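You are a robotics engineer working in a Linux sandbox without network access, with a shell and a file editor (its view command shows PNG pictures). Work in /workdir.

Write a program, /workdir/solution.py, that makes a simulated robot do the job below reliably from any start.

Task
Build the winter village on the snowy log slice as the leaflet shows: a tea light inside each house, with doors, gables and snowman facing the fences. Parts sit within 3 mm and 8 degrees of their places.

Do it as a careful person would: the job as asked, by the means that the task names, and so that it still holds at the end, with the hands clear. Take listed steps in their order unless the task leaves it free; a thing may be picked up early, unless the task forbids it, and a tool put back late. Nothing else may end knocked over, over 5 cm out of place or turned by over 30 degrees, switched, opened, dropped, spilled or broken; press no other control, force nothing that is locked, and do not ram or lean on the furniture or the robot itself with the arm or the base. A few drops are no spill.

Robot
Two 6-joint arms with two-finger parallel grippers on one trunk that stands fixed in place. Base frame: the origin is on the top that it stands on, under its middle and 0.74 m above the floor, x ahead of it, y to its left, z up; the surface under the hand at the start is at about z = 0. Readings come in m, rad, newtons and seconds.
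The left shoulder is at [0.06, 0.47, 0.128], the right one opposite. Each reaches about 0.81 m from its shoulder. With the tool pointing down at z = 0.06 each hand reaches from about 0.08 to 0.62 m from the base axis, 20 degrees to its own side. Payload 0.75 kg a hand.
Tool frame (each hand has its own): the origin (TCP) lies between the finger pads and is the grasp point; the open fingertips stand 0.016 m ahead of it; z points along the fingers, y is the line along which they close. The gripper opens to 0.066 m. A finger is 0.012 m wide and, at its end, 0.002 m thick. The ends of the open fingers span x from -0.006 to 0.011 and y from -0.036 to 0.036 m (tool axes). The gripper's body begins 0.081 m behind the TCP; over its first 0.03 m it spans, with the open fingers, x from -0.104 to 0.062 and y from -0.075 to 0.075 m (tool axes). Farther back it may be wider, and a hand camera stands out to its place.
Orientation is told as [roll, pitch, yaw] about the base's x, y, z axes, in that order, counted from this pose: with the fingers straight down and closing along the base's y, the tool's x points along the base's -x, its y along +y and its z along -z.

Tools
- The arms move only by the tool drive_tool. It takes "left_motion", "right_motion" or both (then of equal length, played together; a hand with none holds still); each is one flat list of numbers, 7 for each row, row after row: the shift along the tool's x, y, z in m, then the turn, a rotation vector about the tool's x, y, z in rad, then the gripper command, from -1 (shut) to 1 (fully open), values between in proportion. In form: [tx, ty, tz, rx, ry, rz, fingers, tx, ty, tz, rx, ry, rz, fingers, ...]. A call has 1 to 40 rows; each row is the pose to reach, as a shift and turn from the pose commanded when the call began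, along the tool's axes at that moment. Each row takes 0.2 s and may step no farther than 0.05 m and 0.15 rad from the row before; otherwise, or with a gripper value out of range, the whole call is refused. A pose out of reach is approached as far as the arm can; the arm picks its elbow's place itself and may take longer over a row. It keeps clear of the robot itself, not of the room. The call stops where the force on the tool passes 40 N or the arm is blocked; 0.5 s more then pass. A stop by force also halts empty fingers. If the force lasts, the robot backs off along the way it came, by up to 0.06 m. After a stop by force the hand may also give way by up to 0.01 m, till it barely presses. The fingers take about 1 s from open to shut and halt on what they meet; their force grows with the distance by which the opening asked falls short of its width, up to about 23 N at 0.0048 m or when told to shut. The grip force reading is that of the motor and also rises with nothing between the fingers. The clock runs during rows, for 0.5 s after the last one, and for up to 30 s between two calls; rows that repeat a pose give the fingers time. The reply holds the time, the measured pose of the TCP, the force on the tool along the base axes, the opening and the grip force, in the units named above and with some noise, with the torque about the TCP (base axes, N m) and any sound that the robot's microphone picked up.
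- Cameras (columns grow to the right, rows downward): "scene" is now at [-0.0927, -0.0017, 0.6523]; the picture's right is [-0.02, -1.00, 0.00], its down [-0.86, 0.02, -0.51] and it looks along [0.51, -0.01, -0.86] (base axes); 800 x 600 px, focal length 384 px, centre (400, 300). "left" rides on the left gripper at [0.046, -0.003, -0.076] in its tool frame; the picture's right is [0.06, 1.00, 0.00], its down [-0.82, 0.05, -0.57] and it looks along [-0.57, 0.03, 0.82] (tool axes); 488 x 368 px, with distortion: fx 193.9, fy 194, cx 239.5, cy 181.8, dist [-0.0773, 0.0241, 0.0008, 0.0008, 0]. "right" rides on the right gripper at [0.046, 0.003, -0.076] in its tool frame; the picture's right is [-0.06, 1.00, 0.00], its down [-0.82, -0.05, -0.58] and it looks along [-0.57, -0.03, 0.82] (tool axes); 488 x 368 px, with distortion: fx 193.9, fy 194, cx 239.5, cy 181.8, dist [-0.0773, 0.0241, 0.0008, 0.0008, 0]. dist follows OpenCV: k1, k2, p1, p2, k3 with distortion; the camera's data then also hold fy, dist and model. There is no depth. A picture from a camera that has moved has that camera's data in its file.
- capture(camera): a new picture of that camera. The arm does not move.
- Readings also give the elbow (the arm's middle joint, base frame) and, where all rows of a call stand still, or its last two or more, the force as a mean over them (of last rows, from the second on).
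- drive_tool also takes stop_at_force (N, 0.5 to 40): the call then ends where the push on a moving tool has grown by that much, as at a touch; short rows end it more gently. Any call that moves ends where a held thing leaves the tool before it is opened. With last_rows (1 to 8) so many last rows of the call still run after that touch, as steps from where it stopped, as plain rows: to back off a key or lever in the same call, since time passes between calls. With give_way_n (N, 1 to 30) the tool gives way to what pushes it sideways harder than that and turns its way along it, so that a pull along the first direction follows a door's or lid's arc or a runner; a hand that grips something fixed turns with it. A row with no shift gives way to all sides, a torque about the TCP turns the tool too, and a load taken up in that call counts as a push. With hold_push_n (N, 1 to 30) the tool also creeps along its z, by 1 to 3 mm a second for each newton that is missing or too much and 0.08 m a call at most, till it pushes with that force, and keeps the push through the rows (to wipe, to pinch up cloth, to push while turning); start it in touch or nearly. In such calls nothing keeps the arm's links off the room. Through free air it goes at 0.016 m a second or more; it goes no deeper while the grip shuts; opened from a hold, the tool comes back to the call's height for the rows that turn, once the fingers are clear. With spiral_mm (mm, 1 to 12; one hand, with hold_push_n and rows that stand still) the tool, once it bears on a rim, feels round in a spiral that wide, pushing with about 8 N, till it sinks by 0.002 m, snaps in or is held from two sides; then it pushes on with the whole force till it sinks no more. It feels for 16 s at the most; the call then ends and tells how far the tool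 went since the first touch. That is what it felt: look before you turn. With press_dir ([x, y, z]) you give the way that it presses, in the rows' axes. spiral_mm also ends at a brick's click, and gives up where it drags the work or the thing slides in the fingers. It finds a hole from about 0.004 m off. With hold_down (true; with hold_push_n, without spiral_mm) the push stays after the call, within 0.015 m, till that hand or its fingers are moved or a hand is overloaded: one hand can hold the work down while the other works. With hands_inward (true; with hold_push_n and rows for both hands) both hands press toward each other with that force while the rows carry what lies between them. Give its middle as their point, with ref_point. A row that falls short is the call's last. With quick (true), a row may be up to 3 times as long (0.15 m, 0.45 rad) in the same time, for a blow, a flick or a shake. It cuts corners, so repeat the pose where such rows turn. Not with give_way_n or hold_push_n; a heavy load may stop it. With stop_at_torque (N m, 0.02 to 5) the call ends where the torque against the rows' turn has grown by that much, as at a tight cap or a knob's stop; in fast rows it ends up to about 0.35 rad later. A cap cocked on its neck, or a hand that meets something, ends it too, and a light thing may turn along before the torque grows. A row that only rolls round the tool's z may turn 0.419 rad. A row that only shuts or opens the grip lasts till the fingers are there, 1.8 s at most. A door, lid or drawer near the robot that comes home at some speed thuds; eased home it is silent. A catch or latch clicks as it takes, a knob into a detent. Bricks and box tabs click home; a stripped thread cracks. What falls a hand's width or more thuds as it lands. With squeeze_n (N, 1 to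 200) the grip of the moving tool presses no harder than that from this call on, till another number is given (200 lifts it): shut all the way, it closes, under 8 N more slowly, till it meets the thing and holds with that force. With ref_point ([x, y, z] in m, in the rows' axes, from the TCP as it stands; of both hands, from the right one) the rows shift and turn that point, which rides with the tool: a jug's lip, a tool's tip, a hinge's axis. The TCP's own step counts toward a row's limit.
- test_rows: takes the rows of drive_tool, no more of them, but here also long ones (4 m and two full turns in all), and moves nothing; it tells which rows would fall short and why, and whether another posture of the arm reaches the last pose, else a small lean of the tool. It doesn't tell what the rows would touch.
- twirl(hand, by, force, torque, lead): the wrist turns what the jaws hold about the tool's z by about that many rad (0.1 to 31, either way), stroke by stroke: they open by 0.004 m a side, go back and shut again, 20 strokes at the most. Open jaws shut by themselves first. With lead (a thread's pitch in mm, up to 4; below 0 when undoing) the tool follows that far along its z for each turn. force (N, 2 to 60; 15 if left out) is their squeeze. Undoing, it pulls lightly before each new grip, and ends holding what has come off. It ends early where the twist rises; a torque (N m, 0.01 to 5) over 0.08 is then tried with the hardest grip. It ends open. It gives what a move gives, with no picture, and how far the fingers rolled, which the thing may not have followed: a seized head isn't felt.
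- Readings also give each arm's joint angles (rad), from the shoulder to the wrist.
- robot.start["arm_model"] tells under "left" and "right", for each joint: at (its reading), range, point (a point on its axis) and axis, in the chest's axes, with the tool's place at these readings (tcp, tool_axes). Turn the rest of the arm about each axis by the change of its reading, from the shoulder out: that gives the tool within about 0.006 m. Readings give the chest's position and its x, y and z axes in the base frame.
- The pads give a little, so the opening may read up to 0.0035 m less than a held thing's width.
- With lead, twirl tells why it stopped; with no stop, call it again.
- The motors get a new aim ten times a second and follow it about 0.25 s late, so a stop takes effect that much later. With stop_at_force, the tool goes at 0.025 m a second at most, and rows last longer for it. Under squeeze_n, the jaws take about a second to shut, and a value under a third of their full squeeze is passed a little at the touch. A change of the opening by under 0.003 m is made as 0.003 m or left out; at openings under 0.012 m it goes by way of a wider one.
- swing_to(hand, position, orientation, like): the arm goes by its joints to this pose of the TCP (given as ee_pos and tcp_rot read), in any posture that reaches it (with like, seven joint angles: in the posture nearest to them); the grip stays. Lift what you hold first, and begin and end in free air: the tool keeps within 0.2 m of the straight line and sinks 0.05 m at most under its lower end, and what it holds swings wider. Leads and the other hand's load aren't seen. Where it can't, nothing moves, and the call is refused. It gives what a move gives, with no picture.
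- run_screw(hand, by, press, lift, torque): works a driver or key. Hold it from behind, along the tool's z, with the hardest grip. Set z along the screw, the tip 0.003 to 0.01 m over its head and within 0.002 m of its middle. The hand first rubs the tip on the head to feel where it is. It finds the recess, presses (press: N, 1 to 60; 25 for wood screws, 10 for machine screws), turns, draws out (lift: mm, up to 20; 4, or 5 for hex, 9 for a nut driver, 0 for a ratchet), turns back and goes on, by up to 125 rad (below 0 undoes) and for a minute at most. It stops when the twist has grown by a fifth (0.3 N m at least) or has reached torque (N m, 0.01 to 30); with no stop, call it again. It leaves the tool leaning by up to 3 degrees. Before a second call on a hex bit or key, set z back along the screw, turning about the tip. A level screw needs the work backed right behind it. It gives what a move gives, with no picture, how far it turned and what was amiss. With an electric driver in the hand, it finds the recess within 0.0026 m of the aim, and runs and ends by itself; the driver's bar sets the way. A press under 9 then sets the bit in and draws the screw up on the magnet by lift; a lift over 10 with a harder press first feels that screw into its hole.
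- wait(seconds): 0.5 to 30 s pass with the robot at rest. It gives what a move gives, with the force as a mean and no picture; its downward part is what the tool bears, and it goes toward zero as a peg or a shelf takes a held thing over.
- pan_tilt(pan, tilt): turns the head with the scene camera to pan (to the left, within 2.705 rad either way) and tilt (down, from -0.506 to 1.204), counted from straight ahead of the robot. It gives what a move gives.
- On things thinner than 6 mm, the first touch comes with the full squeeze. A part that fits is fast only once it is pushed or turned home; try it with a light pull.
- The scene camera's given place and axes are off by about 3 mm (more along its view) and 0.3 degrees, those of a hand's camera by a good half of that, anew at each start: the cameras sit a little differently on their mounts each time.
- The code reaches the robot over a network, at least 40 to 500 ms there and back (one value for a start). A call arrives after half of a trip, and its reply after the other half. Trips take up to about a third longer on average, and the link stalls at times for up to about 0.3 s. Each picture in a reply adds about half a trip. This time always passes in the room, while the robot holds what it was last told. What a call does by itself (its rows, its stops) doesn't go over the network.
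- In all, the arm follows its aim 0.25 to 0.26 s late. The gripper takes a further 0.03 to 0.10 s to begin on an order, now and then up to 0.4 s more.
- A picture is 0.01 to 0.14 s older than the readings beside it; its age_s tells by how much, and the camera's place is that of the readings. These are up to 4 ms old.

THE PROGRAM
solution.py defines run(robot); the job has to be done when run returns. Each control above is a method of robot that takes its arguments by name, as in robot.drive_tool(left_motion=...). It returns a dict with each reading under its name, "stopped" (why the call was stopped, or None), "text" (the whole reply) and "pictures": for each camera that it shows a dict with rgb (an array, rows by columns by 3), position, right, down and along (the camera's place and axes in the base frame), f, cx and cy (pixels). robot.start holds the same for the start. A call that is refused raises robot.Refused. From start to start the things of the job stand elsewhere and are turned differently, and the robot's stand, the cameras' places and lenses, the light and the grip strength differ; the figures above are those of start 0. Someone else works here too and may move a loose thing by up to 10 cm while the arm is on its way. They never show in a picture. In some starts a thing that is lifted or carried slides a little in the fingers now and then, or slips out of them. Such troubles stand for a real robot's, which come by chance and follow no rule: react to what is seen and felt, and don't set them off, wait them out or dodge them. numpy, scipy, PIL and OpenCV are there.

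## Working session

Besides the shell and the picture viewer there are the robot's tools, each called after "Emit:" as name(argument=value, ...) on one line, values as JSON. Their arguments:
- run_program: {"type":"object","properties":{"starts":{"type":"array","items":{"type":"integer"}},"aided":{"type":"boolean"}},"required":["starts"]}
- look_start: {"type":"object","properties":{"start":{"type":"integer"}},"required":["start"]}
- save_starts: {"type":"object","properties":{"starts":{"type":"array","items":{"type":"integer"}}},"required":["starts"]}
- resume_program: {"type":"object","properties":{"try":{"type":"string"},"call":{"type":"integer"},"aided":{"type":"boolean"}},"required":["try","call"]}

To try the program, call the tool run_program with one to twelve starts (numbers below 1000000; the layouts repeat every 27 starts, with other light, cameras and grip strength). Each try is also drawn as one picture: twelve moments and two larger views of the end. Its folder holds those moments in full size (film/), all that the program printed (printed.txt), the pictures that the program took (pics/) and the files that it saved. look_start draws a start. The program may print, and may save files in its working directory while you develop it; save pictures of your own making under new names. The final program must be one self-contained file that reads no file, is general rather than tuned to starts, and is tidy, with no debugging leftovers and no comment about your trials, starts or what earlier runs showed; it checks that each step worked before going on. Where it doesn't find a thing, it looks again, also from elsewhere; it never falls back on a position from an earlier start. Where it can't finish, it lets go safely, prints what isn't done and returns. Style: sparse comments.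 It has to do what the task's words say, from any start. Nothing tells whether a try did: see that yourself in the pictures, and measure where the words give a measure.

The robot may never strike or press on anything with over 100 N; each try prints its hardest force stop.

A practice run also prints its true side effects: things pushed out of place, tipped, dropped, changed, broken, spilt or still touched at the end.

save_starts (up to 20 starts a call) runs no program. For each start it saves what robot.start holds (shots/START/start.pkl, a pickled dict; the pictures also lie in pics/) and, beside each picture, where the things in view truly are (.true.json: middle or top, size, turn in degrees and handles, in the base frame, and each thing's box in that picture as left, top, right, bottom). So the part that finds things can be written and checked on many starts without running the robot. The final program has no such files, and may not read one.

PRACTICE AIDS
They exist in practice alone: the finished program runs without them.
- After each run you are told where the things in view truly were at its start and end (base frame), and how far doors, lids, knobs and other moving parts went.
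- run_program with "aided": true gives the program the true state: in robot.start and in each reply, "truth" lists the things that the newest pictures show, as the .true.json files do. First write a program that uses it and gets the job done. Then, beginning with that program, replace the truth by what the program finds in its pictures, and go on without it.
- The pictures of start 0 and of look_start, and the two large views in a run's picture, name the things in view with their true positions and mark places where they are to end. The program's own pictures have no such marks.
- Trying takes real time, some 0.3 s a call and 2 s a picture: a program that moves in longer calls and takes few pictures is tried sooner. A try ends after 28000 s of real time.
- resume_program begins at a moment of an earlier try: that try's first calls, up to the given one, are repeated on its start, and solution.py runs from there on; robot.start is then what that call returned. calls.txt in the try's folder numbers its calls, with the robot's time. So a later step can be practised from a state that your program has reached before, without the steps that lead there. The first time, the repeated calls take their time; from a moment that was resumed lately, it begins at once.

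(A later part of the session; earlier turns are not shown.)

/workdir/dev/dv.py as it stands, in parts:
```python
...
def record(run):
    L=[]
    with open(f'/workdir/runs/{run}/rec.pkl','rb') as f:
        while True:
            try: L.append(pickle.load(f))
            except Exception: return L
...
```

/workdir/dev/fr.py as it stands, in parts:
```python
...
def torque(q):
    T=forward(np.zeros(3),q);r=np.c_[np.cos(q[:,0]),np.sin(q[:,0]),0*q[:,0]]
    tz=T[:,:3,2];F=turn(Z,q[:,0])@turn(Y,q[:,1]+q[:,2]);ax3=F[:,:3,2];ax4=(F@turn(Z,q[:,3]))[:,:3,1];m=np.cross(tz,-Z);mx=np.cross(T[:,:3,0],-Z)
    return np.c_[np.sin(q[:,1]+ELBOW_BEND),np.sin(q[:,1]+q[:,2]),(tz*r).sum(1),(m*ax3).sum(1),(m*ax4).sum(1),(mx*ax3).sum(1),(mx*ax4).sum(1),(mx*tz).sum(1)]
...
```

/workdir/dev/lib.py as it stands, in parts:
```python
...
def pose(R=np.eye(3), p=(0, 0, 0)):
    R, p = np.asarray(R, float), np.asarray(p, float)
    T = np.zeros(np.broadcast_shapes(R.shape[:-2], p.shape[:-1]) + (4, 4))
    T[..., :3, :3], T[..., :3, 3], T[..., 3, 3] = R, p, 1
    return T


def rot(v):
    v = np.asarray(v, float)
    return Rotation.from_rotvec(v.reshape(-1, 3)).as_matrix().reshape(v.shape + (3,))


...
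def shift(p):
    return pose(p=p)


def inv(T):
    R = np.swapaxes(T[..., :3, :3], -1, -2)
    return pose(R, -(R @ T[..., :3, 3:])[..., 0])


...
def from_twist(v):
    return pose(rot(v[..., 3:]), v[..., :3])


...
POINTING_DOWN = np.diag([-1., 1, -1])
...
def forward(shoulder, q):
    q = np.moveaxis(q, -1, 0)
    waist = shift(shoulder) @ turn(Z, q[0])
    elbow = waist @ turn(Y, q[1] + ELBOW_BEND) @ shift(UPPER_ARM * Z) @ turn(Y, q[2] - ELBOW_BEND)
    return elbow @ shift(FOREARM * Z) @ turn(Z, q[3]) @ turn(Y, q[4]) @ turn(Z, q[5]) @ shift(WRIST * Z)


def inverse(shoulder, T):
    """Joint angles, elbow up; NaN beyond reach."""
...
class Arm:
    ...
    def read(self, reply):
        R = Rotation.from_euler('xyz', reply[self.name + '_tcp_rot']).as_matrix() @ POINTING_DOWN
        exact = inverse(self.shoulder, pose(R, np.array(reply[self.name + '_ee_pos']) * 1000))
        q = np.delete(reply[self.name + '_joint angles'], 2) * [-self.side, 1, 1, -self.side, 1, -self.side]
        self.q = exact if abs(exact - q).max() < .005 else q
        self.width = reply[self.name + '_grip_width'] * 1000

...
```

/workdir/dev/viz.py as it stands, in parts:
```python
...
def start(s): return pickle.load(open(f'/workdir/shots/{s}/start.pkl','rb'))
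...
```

View /tmp/a.png

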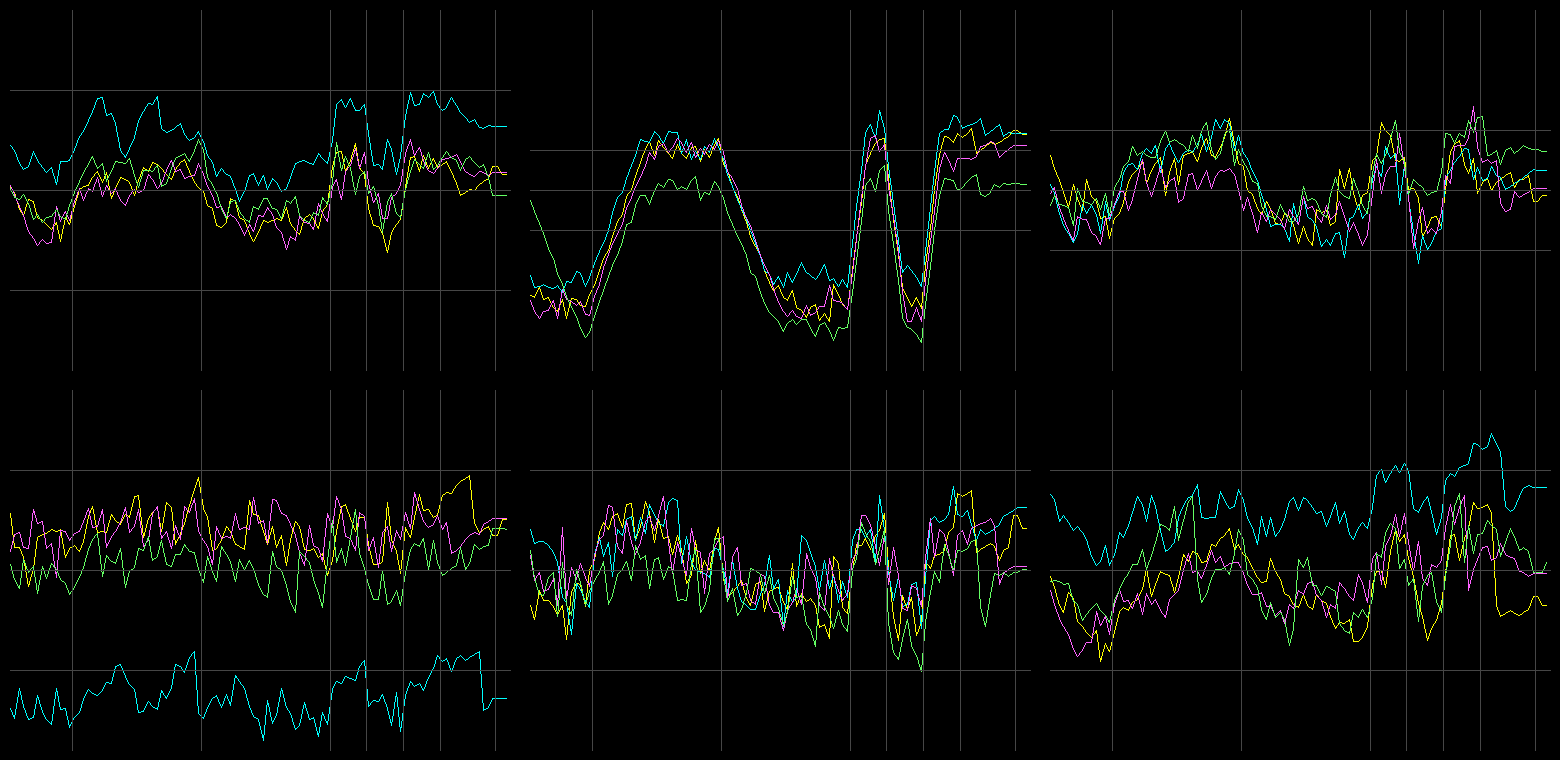

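```bash
cd /workdir/dev && python - <<'E'
from fr import *
print(np.array([start(s)[h+'_tcp_rot'] for s in range(8) for h in('left','right')]).T*1000)
# fit sag+friction with a rigid start offset per arm
S=[]
for run in [f'009_start{s}' for s in (0,7,13,17,23,8)]+['010_start1','010_start2']:
    L=record(run)
    class R: start=L[0][2]
    for h in('left','right'):
        a=Arm(R,h);T0=forward(a.shoulder,a.q);T=T0.copy();o=[]
        for n,k,r,dt in L:
            if n!='drive_tool' or h+'_motion' not in k: continue
            rows=np.array(k[h+'_motion']).reshape(-1,7);Ts=T@pose(rot(rows[:,3:6]),rows[:,:3]*1000);q0=a.q.copy();a.read(r)
            al=inverse(a.shoulder,np.r_[[T],Ts]);d=np.diff(al,axis=0);d=d[abs(d).max(1)>1e-6];T=Ts[-1]
            last=d[-3:].sum(0) if len(d) else np.zeros(6);sg=np.sign(a.q-q0)*((abs(a.q-q0)>.002)&(np.sign(last)==np.sign(a.q-q0))&(abs(last)>.0008))
            o.append((inv(T0)@T,a.q.copy(),sg,len(rows)))
        S.append((a.shoulder,T0,*map(np.array,zip(*o))))
cols=[[],[0,1,2],[1,2],[3,5],[4,6],[7]]
def res(x,show=False):
    out=[];E=[]
    for i,(sh,T0,rel,q,sg,n) in enumerate(S):
        aim=inverse(sh,T0@from_twist(x[i*6:i*6+6]*[1,1,1,.001,.001,.001])@rel);E.append((q-aim)*1000)
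    E=np.concatenate(E);q,sg,n=(np.concatenate([s[k] for s in S]) for k in(3,4,5));tq=torque(q)
    for j in range(6):
        A=np.c_[-sg[:,j],-sg[:,j]*(n>2),tq[:,cols[j]],-sg[:,[j]]*(tq[:,:3]@[1,.7,.3])[:,None]*(j==1)];ok=sg[:,j]!=0
        c=np.linalg.lstsq(A[ok],E[ok,j],rcond=None)[0];r=(E[:,j]-A@c);out.append(r[ok])
        if show: print(j,c,'rms',r[ok&(n>2)].std().round(1),r[ok&(n<=2)].std().round(1))
    return np.concatenate(out+[x*.05])
f=least_squares(res,np.zeros(6*len(S)),loss='soft_l1',f_scale=3,max_nfev=6);res(f.x,True)
for i,s in enumerate(S): T=s[1]@from_twist(f.x[i*6:i*6+6]*[1,1,1,.001,.001,.001]);print(Rotation.from_matrix(T[:3,:3]@POINTING_DOWN).as_rotvec()*1000,T[:3,3]-s[1][:3,3],(inverse(s[0],s[1])-inverse(s[0],T))*1000)
E
```

```text
[[  9. -12.   7.  -4.   7. -11.   2. -13.   7. -12.   7. -14.   9. -14.   6.  -2.]
 [  7.   9.   7.  12.   9.   9.   9.  11.   9.   8.   3.   7.   9.   7.   9.  10.]
 [  2.   2.   0.   0.   0.   5.   0.   3.  -2.   2.   0.   0.   0.   0.  -3.   0.]]
0 [ 1.96 -2.55  0.  ] rms 5.9 2.7
1 [ 7.56 -0.03 18.17  0.21  4.57  9.09] rms 5.1 4.0
2 [ 4.94  2.55  2.46 -0.72  0.  ] rms 6.6 5.9
3 [ 1.57  2.64 -1.28  4.48  0.  ] rms 7.8 7.0
4 [ 2.72 -0.3   5.4  -0.11  0.  ] rms 4.5 4.5
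5 [ 2.67 -0.14 25.57  0.  ] rms 7.4 4.7
[8.93 6.98 1.92] [ 0.52 -0.2   0.37] [-0.5  -1.98  3.65  0.03 -1.6  -0.55]
[-11.28   9.     2.17] [ 0.02 -0.99 -0.38] [ 1.43  4.88 -9.33 -0.43  5.03  1.46]
[ 6.01  8.94 -2.96] [-0.05 -0.48  0.25] [ 1.52 -0.49  1.34 -0.   -0.8   1.58]
[-2.15  9.86 -0.08] [-0.19  0.36 -0.03] [-1.16  0.69 -0.87  0.14  0.32 -1.26]
[ 6.96  4.92 -0.02] [ 0.33 -0.32  0.22] [ 0.2  -1.75  2.74 -0.02 -0.91  0.18]
[-13.52   7.05   2.16] [ 0.23 -0.73 -0.08] [ 1.24  3.97 -7.07 -0.29  3.49  1.25]
[ 7.78 10.9   1.08] [ 0.65 -0.75  0.19] [ 0.42 -3.17  4.53  0.11 -1.14  0.56]
[-13.32   7.24   2.14] [ 0.2  -0.7   0.04] [ 1.25  4.28 -7.35 -0.57  3.56  1.14]
[ 4.09 11.75  0.22] [-0.01 -1.   -0.1 ] [ 2.9  -0.29 -0.01 -0.09  0.53  3.14]
[-12.33   6.84   2.01] [-0.12 -0.8  -0.29] [  0.66   6.43 -12.18  -0.2    6.05   0.6 ]
[ 2.12 11.8   0.23] [-0.03 -0.96  0.22] [ 2.5  -0.61  1.52 -0.13 -0.74  2.73]
[-11.74   8.     4.09] [-0.11 -0.59  0.01] [ 0.55  4.91 -8.87 -0.18  4.17  0.53]
[7.07 6.98 0.03] [ 0.15 -0.42 -0.11] [ 0.82 -1.19  0.9  -0.06  0.26  0.86]
[-4.75 11.6  -0.24] [-0.52  1.75 -0.31] [-5.63  1.82 -3.1   0.69  1.65 -5.96]
[7.01 8.96 0.02] [ 0.21 -0.36  0.22] [ 0.41 -1.35  2.44 -0.03 -1.07  0.46]
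[-10.7    9.13   5.06] [-0.39 -0.44  0.41] [ 0.04  2.37 -2.29 -0.33  0.08  0.  ]
```

```bash
cd /workdir/dev && sed -n 5,7p ../runs/010_start1/calls.txt | cut -c1-400; cat > f3.py <<'E'
from fr import *
S=[]
for run in [f'009_start{s}' for s in (0,7,13,17,23,8)]+['010_start1','010_start2']:
    L=record(run)
    class R: start=L[0][2]
    for h in('left','right'):
        a=Arm(R,h);q00=a.q.copy();o=[]
        for n,k,r,dt in L:
            if n!='drive_tool' or h+'_motion' not in k: continue
            a.read(r);o.append((np.array(k[h+'_motion']).reshape(-1,7),a.q.copy()))
        S.append((a.shoulder,q00,o))
def sim(mode):
    out=[]
    for sh,q0,o in S:
        T=forward(sh,q0);E=[]
        for rows,q in o:
            if mode in(3,4): rows=rows.round(mode)
            T=T@pose(rot(rows[-1,3:6]),rows[-1,:3]*1000)
            E.append((q-inverse(sh,T))*1000)
        out.append(np.array(E))
    return out
if __name__=='__main__':
  for m in (0,3,4):
    E=sim(m);print(m,np.concatenate([np.diff(e,axis=0) for e in E[:12]]).std(0),np.concatenate([np.diff(e[:70],axis=0) for e in E[12:]]).std(0))
  e=sim(0)[1]
  for (rows,q),x in zip(S[1][2][:26],e): print(len(rows),q,x.round())
E
python f3.py
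```

```text
5 7.7 s drive_tool
6 8.5 s drive_tool
7 9.3 s drive_tool
0 [ 6.03 21.58 13.53  8.47  7.96  9.35] [1.09 2.76 2.53 1.81 2.52 1.5 ]
3 [ 6.61 21.84 14.66  8.67  8.3   9.93] [1.15 2.69 2.76 1.81 2.55 1.53]
4 [ 6.05 21.57 13.53  8.47  7.98  9.36] [1.09 2.76 2.52 1.81 2.52 1.5 ]
12 [ 0.14 -0.39  2.    0.02  1.53  0.14] [-17.  13.   1.  16.  -7. -17.]
15 [ 1.14  0.39  1.1  -0.11  1.5   0.62] [  1. -14.   3.  -3.   7.   1.]
12 [ 0.78  0.31  1.36  0.33  1.33 -1.19] [ 1. 24. -1. -2.  3.  1.]
20 [1.04 0.54 0.93 0.03 1.66 1.73] [ -1. -25.  28.  -0. -16.  -4.]
3 [1.06 0.57 0.87 0.   1.7  2.02] [ -4. -18.  15.   2.  -9. -10.]
8 [ 0.71  0.19  1.43 -0.23  1.73  2.27] [ 2. 18. -8. 13. -2. -6.]
13 [ 0.89 -0.59  2.22 -0.35  1.23  0.95] [-5.  6. -3.  6. -5. -2.]
14 [-0.16 -0.18  1.96  0.52  1.43 -1.74] [-12.  -2.  10.  15.   2. -18.]
13 [ 0.34  0.2   1.39  0.13  1.79 -2.7 ] [-11. -16.  15.  12.  -9.   0.]
7 [ 0.82 -0.41  2.08  0.19  1.43 -1.47] [-4.  2.  3. -1. -6. -5.]
18 [ 0.15 -0.39  2.    0.02  1.54  0.14] [-13. -17.  20.  19.  -9. -24.]
16 [1.05 0.71 0.82 0.01 1.62 1.05] [ -2. -24.  21.   5.  -4.  -2.]
1 [ 1.04  0.73  0.82 -0.01  1.63  1.06] [  3. -16.  -4.   0.  -5.  -5.]
1 [ 1.05  0.77  0.82 -0.    1.63  1.05] [ -1. -18.   9.  -8.   2.   6.]
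1 [ 1.06  0.77  0.83 -0.01  1.64  1.06] [ -1. -14.   6.  -3. -11.   1.]
1 [ 1.04  0.77  0.8  -0.01  1.64  1.08] [ 4.  4.  9. -2.  1. -5.]
1 [ 1.04  0.76  0.8  -0.03  1.64  1.06] [ -2.  39. -15.   2.   5.   3.]
1 [ 1.05  0.76  0.84 -0.03  1.61  1.06] [-0. 14. -8. -5.  4.  6.]
1 [ 1.04  0.76  0.83 -0.03  1.58  1.06] [ 3.  8. 18. -1.  1. -4.]
1 [ 1.04  0.76  0.79 -0.02  1.6   1.06] [ 2. 17. 15. -4. -2.  1.]
13 [ 1.02 -0.51  2.38  0.01  1.25  1.02] [-12.   9. -12.  -2.  -2.  -9.]
1 [ 1.05 -0.54  2.42  0.01  1.23  1.02] [ -8.   8. -12.  -4.   1.  -6.]
1 [ 1.03 -0.54  2.42  0.    1.23  1.04] [ -3. -23.   8.  -1.  -4.  -9.]
1 [ 1.02 -0.53  2.39  0.02  1.24  1.04] [  4. -19.  12.  -7. -11.   2.]
1 [ 1.03 -0.53  2.4   0.01  1.24  1.02] [ 2.  2. -6. -3. -3. 10.]
1 [ 1.01 -0.53  2.4   0.01  1.25  1.01] [  1. -22.   3.  -1. -13.   3.]
```

```bash
cd /workdir/dev && cat > f4.py <<'E'
from fr import *
S=[]
for run in [f'009_start{s}' for s in (0,7,13,17,23,8)]+['010_start1','010_start2']:
    L=record(run)
    class R: start=L[0][2]
    for h in('left','right'):
        a=Arm(R,h);Tm=forward(a.shoulder,a.q);T0=pose(POINTING_DOWN,Tm[:3,3]);T=T0.copy();o=[]
        for n,k,r,dt in L:
            if n!='drive_tool' or h+'_motion' not in k: continue
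            rows=np.array(k[h+'_motion']).reshape(-1,7);Ts=T@pose(rot(rows[:,3:6]),rows[:,:3]*1000);q0=a.q.copy();a.read(r)
            al=inverse(a.shoulder,np.r_[[T],Ts]);d=np.diff(al,axis=0);d=d[abs(d).max(1)>1e-6];T=Ts[-1]
            last=d[-3:].sum(0) if len(d) else np.zeros(6);sg=np.sign(a.q-q0)*((abs(a.q-q0)>.002)&(np.sign(last)==np.sign(a.q-q0))&(abs(last)>.0008))
            o.append((inv(T0)@T,a.q.copy(),sg,len(rows)))
        S.append((a.shoulder,T0,*map(np.array,zip(*o)),Tm))
cols=[[],[0,1,2],[1,2],[3,5],[4,6],[7]]
def res(x,show=False):
    out=[];E=[]
    for i,(sh,T0,rel,q,sg,n,_) in enumerate(S):
        aim=inverse(sh,shift(x[i*6:i*6+3])@T0@pose(rot(x[i*6+3:i*6+6]*.001))@rel);E.append((q-aim)*1000)
    E=np.concatenate(E);q,sg,n=(np.concatenate([s[k] for s in S]) for k in(3,4,5));tq=torque(q)
    for j in range(6):
        A=np.c_[-sg[:,j],-sg[:,j]*(n>2),tq[:,cols[j]],-sg[:,[j]]*(tq[:,:3]@[1,.7,.3])[:,None]*(j==1),-sg[:,[j]]*(tq[:,1:3]@[1,.4])[:,None]*(j==2)];ok=sg[:,j]!=0
        c=np.linalg.lstsq(A[ok],E[ok,j],rcond=None)[0];r=(E[:,j]-A@c);out.append(r[ok])
        if show: print(j,c,'rms',r[ok&(n>2)].std().round(1),r[ok&(n<=2)].std().round(1))
    return np.concatenate(out+[x*np.tile([.05,.05,.05,3,3,3],len(S))])
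f=least_squares(res,np.ones(6*len(S)),loss='soft_l1',f_scale=3,max_nfev=14);res(f.x,True)
for i,s in enumerate(S): T=shift(f.x[i*6:i*6+3])@s[1];print(f.x[i*6:i*6+6].round(1),((inverse(s[0],s[-1])-inverse(s[0],T))*1000).round())
E
python f4.py
```

```text
0 [ 1.88 -1.59  0.    0.  ] rms 5.0 2.9
1 [ 8.05  0.25 20.43  3.04  5.28  8.9   0.  ] rms 5.7 4.6
2 [ 4.98  3.78  0.59 -2.97  0.   -0.26] rms 6.4 5.4
3 [ 1.42  0.63 11.22  2.66  0.    0.  ] rms 4.1 3.6
4 [  2.71  -1.67 -13.85 -11.91   0.     0.  ] rms 7.5 4.6
5 [ 2.46  0.75 34.13  0.    0.  ] rms 5.8 4.3
[1.  0.3 1.5 0.8 1.  0.9] [-4.  5. -1.  3.  7. -5.]
[ 1.  -0.6  1.6  0.9  1.3  0.6] [  2.  13. -15.   0.  17.   0.]
[0.4 0.4 1.1 0.8 0.9 0.9] [-3.  6. -2.  2.  7. -0.]
[0.7 0.7 0.9 1.  0.9 0.9] [-1.  4. -2. -2.  8. -1.]
[0.5 0.7 0.9 0.8 0.9 0.9] [-4.  5. -2.  3.  6. -3.]
[1.4 0.4 1.6 1.  1.1 0.8] [  2.  10. -11.  -0.  17.   0.]
[ 1.3 -0.7  1.5  0.8  1.   0.7] [-0.  4. -0. -1. 10. -1.]
[ 1.2 -0.3  2.2  1.1  1.3  0.6] [  3.  14. -17.  -0.  18.   0.]
[ 0.9 -0.2  1.2  0.9  0.9  0.7] [-1.  5. -1.  2.  9. -1.]
[1.1 0.3 1.4 1.  1.1 0.8] [  2.  10. -13.  -0.  17.  -0.]
[ 1.2 -0.5  1.7  0.8  1.1  0.6] [ 1.  4.  1. -1.  7.  1.]
[1.3 0.6 1.6 1.  1.2 0.8] [  2.   9. -10.  -0.  16.  -3.]
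[0.5 0.6 0.3 0.9 0.8 0.9] [-3.  6. -6.  1.  9. -3.]
[0.3 1.3 0.4 1.4 0.7 0.9] [-2.  7. -6. -4. 12. -1.]
[1.  0.1 1.1 0.9 0.9 0.8] [-2.  5. -3. -0.  9. -2.]
[ 0.6 -0.   1.5  0.9  1.2  0.8] [  1.  10. -10.   0.  14.  -4.]
```

```bash
cd /workdir/dev && sed -i "s/,loss='soft_l1',f_scale=3,max_nfev=14/,method='lm',diff_step=1e-3,max_nfev=600/; s/\[.05,.05,.05,3,3,3\]/[.05,.05,.05,.3,.3,.3]/" f4.py && python f4.py
```

```text
0 [ 1.85 -1.94  0.    0.  ] rms 4.9 3.2
1 [ 8.2   0.29 20.17  1.79  6.79  8.67  0.  ] rms 5.5 4.6
2 [ 9.35  3.75  2.17 -3.35  0.   -4.73] rms 6.0 5.4
3 [1.41 0.46 7.83 2.06 0.   0.  ] rms 4.4 3.3
4 [  2.72  -1.07 -10.37  -9.07   0.     0.  ] rms 6.1 4.2
5 [ 2.52  0.48 24.17  0.    0.  ] rms 5.7 4.0
[ 1.1  0.6  1.7 -2.9  1.1 -0.7] [-5.  5. -1.  3.  6. -6.]
[ 0.7 -0.1  1.7  0.6  4.1 -1.1] [  1.  12. -13.   0.  17.  -1.]
[ 0.5  0.4  1.3 -2.   1.2  0.2] [-3.  5. -1.  2.  6. -0.]
[0.8 0.8 1.  2.5 0.5 0.3] [-1.  4. -1. -2.  7. -1.]
[ 0.6  0.8  1.  -1.7 -0.6  0. ] [-5.  4. -1.  3.  5. -4.]
[ 1.2  0.   2.3  1.   5.  -0.6] [  2.  11. -10.  -0.  15.   0.]
[ 1.6  0.3  2.  -1.6  2.6 -2.6] [-3.  5.  0. -1.  8. -4.]
[ 0.8  0.1  2.   2.2  5.  -0.9] [  1.  13. -16.  -0.  18.  -1.]
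[ 0.9  0.2  1.5 -1.9  0.7 -1. ] [-2.  5. -0.  2.  8. -2.]
[ 0.8 -0.2  2.   1.2  5.  -0.3] [  2.  13. -15.  -0.  17.  -0.]
[ 1.3  0.1  2.1 -2.1  2.  -1.4] [-1.  4.  2. -1.  6. -1.]
[ 1.2 -0.   2.4  1.8  4.9 -1.5] [  2.  11. -12.  -0.  15.  -2.]
[ 0.8  0.6  0.5 -1.7 -0.5 -0.6] [-4.  5. -4.  1.  9. -4.]
[0.7 1.2 0.8 5.1 0.3 1. ] [-1.  6. -4. -4. 10. -1.]
[ 1.2  0.3  1.3 -1.   1.2 -1.6] [-3.  5. -2. -0.  8. -3.]
[ 0.6  0.4  1.6  0.6  2.5 -2.1] [ 0.  8. -8.  0. 13. -5.]
```

```bash
cd /workdir/dev && cat > f5.py <<'E'
exec(open('f4.py').read().split('cols=')[0])
for i in (1,3):
    sh,T0,rel,q,sg,n,Tm=S[i];C=T0@rel;E=(q-inverse(sh,C))*1000;M=forward(sh,q)
    for k in np.flatnonzero(n>2)[:14]: print(n[k],q[k],E[k].round(),'cart',(M[k,:3,3]-C[k,:3,3]).round(),(Rotation.from_matrix(M[k,:3,:3]@C[k,:3,:3].T).as_rotvec()*1000).round())
    print()
E
python f5.py
```

```text
12 [ 0.14 -0.39  2.    0.02  1.53  0.14] [-10.  22. -21.   6.  18. -11.] cart [ 3. -1.  1.] [ 3. 19.  1.]
15 [ 1.14  0.39  1.1  -0.11  1.5   0.62] [ -0.  -5. -13.   1.  28.  -4.] cart [-1. -3.  6.] [-9.  5.  0.]
12 [ 0.78  0.31  1.36  0.33  1.33 -1.19] [  2.  32. -15.  -6.  23.   6.] cart [  0.   0. -11.] [-32.  26.   4.]
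20 [1.04 0.54 0.93 0.03 1.66 1.73] [ -1. -14.  11.   1.   5.  -5.] cart [-2. -3.  4.] [-1.  2.  5.]
3 [1.06 0.57 0.87 0.   1.7  2.02] [ -4.  -7.  -2.   4.  13. -13.] cart [ 0. -3.  4.] [-1.  5.  9.]
8 [ 0.71  0.19  1.43 -0.23  1.73  2.27] [  3.  28. -25.   9.  19. -12.] cart [ 1.  5. -3.] [-8. 25.  9.]
13 [ 0.89 -0.59  2.22 -0.35  1.23  0.95] [ -8.  14. -23.  10.  19. -17.] cart [1. 1. 3.] [-8. 12.  0.]
14 [-0.16 -0.18  1.96  0.52  1.43 -1.74] [ -6.   0. -10.   0.  20.   1.] cart [-1. -1.  3.] [4. 8. 3.]
13 [ 0.34  0.2   1.39  0.13  1.79 -2.7 ] [-8. -6. -4.  5. 13.  5.] cart [-1. -3.  4.] [  3.   4. -11.]
7 [ 0.82 -0.41  2.08  0.19  1.43 -1.47] [ -5.   9. -16.  -3.  20.  -3.] cart [ 2. -1.  2.] [-11.   6.   2.]
18 [ 0.15 -0.39  2.    0.02  1.54  0.14] [ -6.  -9.  -2.   9.  15. -18.] cart [-3. -0.  3.] [ 8.  5. 12.]
16 [1.05 0.71 0.82 0.01 1.62 1.05] [ -2. -17.  11.   7.  13.  -4.] cart [-3. -4.  6.] [-3.  9.  3.]
13 [ 1.02 -0.51  2.38  0.01  1.25  1.02] [-16.   9. -27.  -0.  28. -15.] cart [4. 0. 6.] [-8.  4. -0.]
9 [0.38 0.04 1.75 0.01 1.35 0.38] [ -5. -12.   5.   4.  12.  -4.] cart [-3. -2.  3.] [ 3.  5. -2.]

4 [ 0.17 -0.4   1.99  0.    1.56  0.17] [ -1.  14. -18.  -4.  22.  -3.] cart [ 1. -1.  2.] [-7. 17.  2.]
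15 [ 1.14  0.4   1.12 -0.12  1.5   0.62] [-2. -2.  3. -3. 15. -6.] cart [ 0. -4. -0.] [-16.   4.   1.]
12 [ 0.79  0.37  1.3   0.32  1.36 -1.14] [  4.  43. -14.  -9.  13.  12.] cart [  1.   2. -17.] [-37.  27.  -1.]
20 [1.04 0.58 0.89 0.03 1.67 1.76] [-2.  1.  2. -3.  4. -8.] cart [ 1. -2. -1.] [-7.  0.  6.]
3 [ 1.07  0.61  0.84 -0.01  1.71  2.05] [-2.  7. -6. -7. 12. -5.] cart [ 2. -2. -2.] [-15.   1.   3.]
8 [ 0.72  0.19  1.45 -0.23  1.73  2.31] [ 7. 27. -3.  2.  7. -1.] cart [-1.  4. -9.] [-19.  25.   6.]
13 [ 0.91 -0.57  2.21 -0.37  1.25  1.01] [  2.  23. -15.  -3.  16.   7.] cart [ 2.  1. -1.] [-17.  11. -10.]
14 [-0.16 -0.18  1.96  0.51  1.43 -1.7 ] [-4. -7.  6. -6.  7.  5.] cart [-3. -1.  0.] [-4.  7. -3.]
13 [ 0.35  0.21  1.38  0.12  1.8  -2.66] [-2. -2. -1.  3.  7. 10.] cart [-1. -1.  1.] [ -1.   5. -11.]
7 [ 0.83 -0.38  2.08  0.18  1.43 -1.43] [ -0.  25.  -4. -11.   3.  -0.] cart [ 3.  0. -5.] [-24.   8.   2.]
18 [ 0.17 -0.39  1.99  0.01  1.53  0.2 ] [ 9. 18.  5.  2. -1. -0.] cart [ 0.  3. -6.] [-2. 22. 10.]
```

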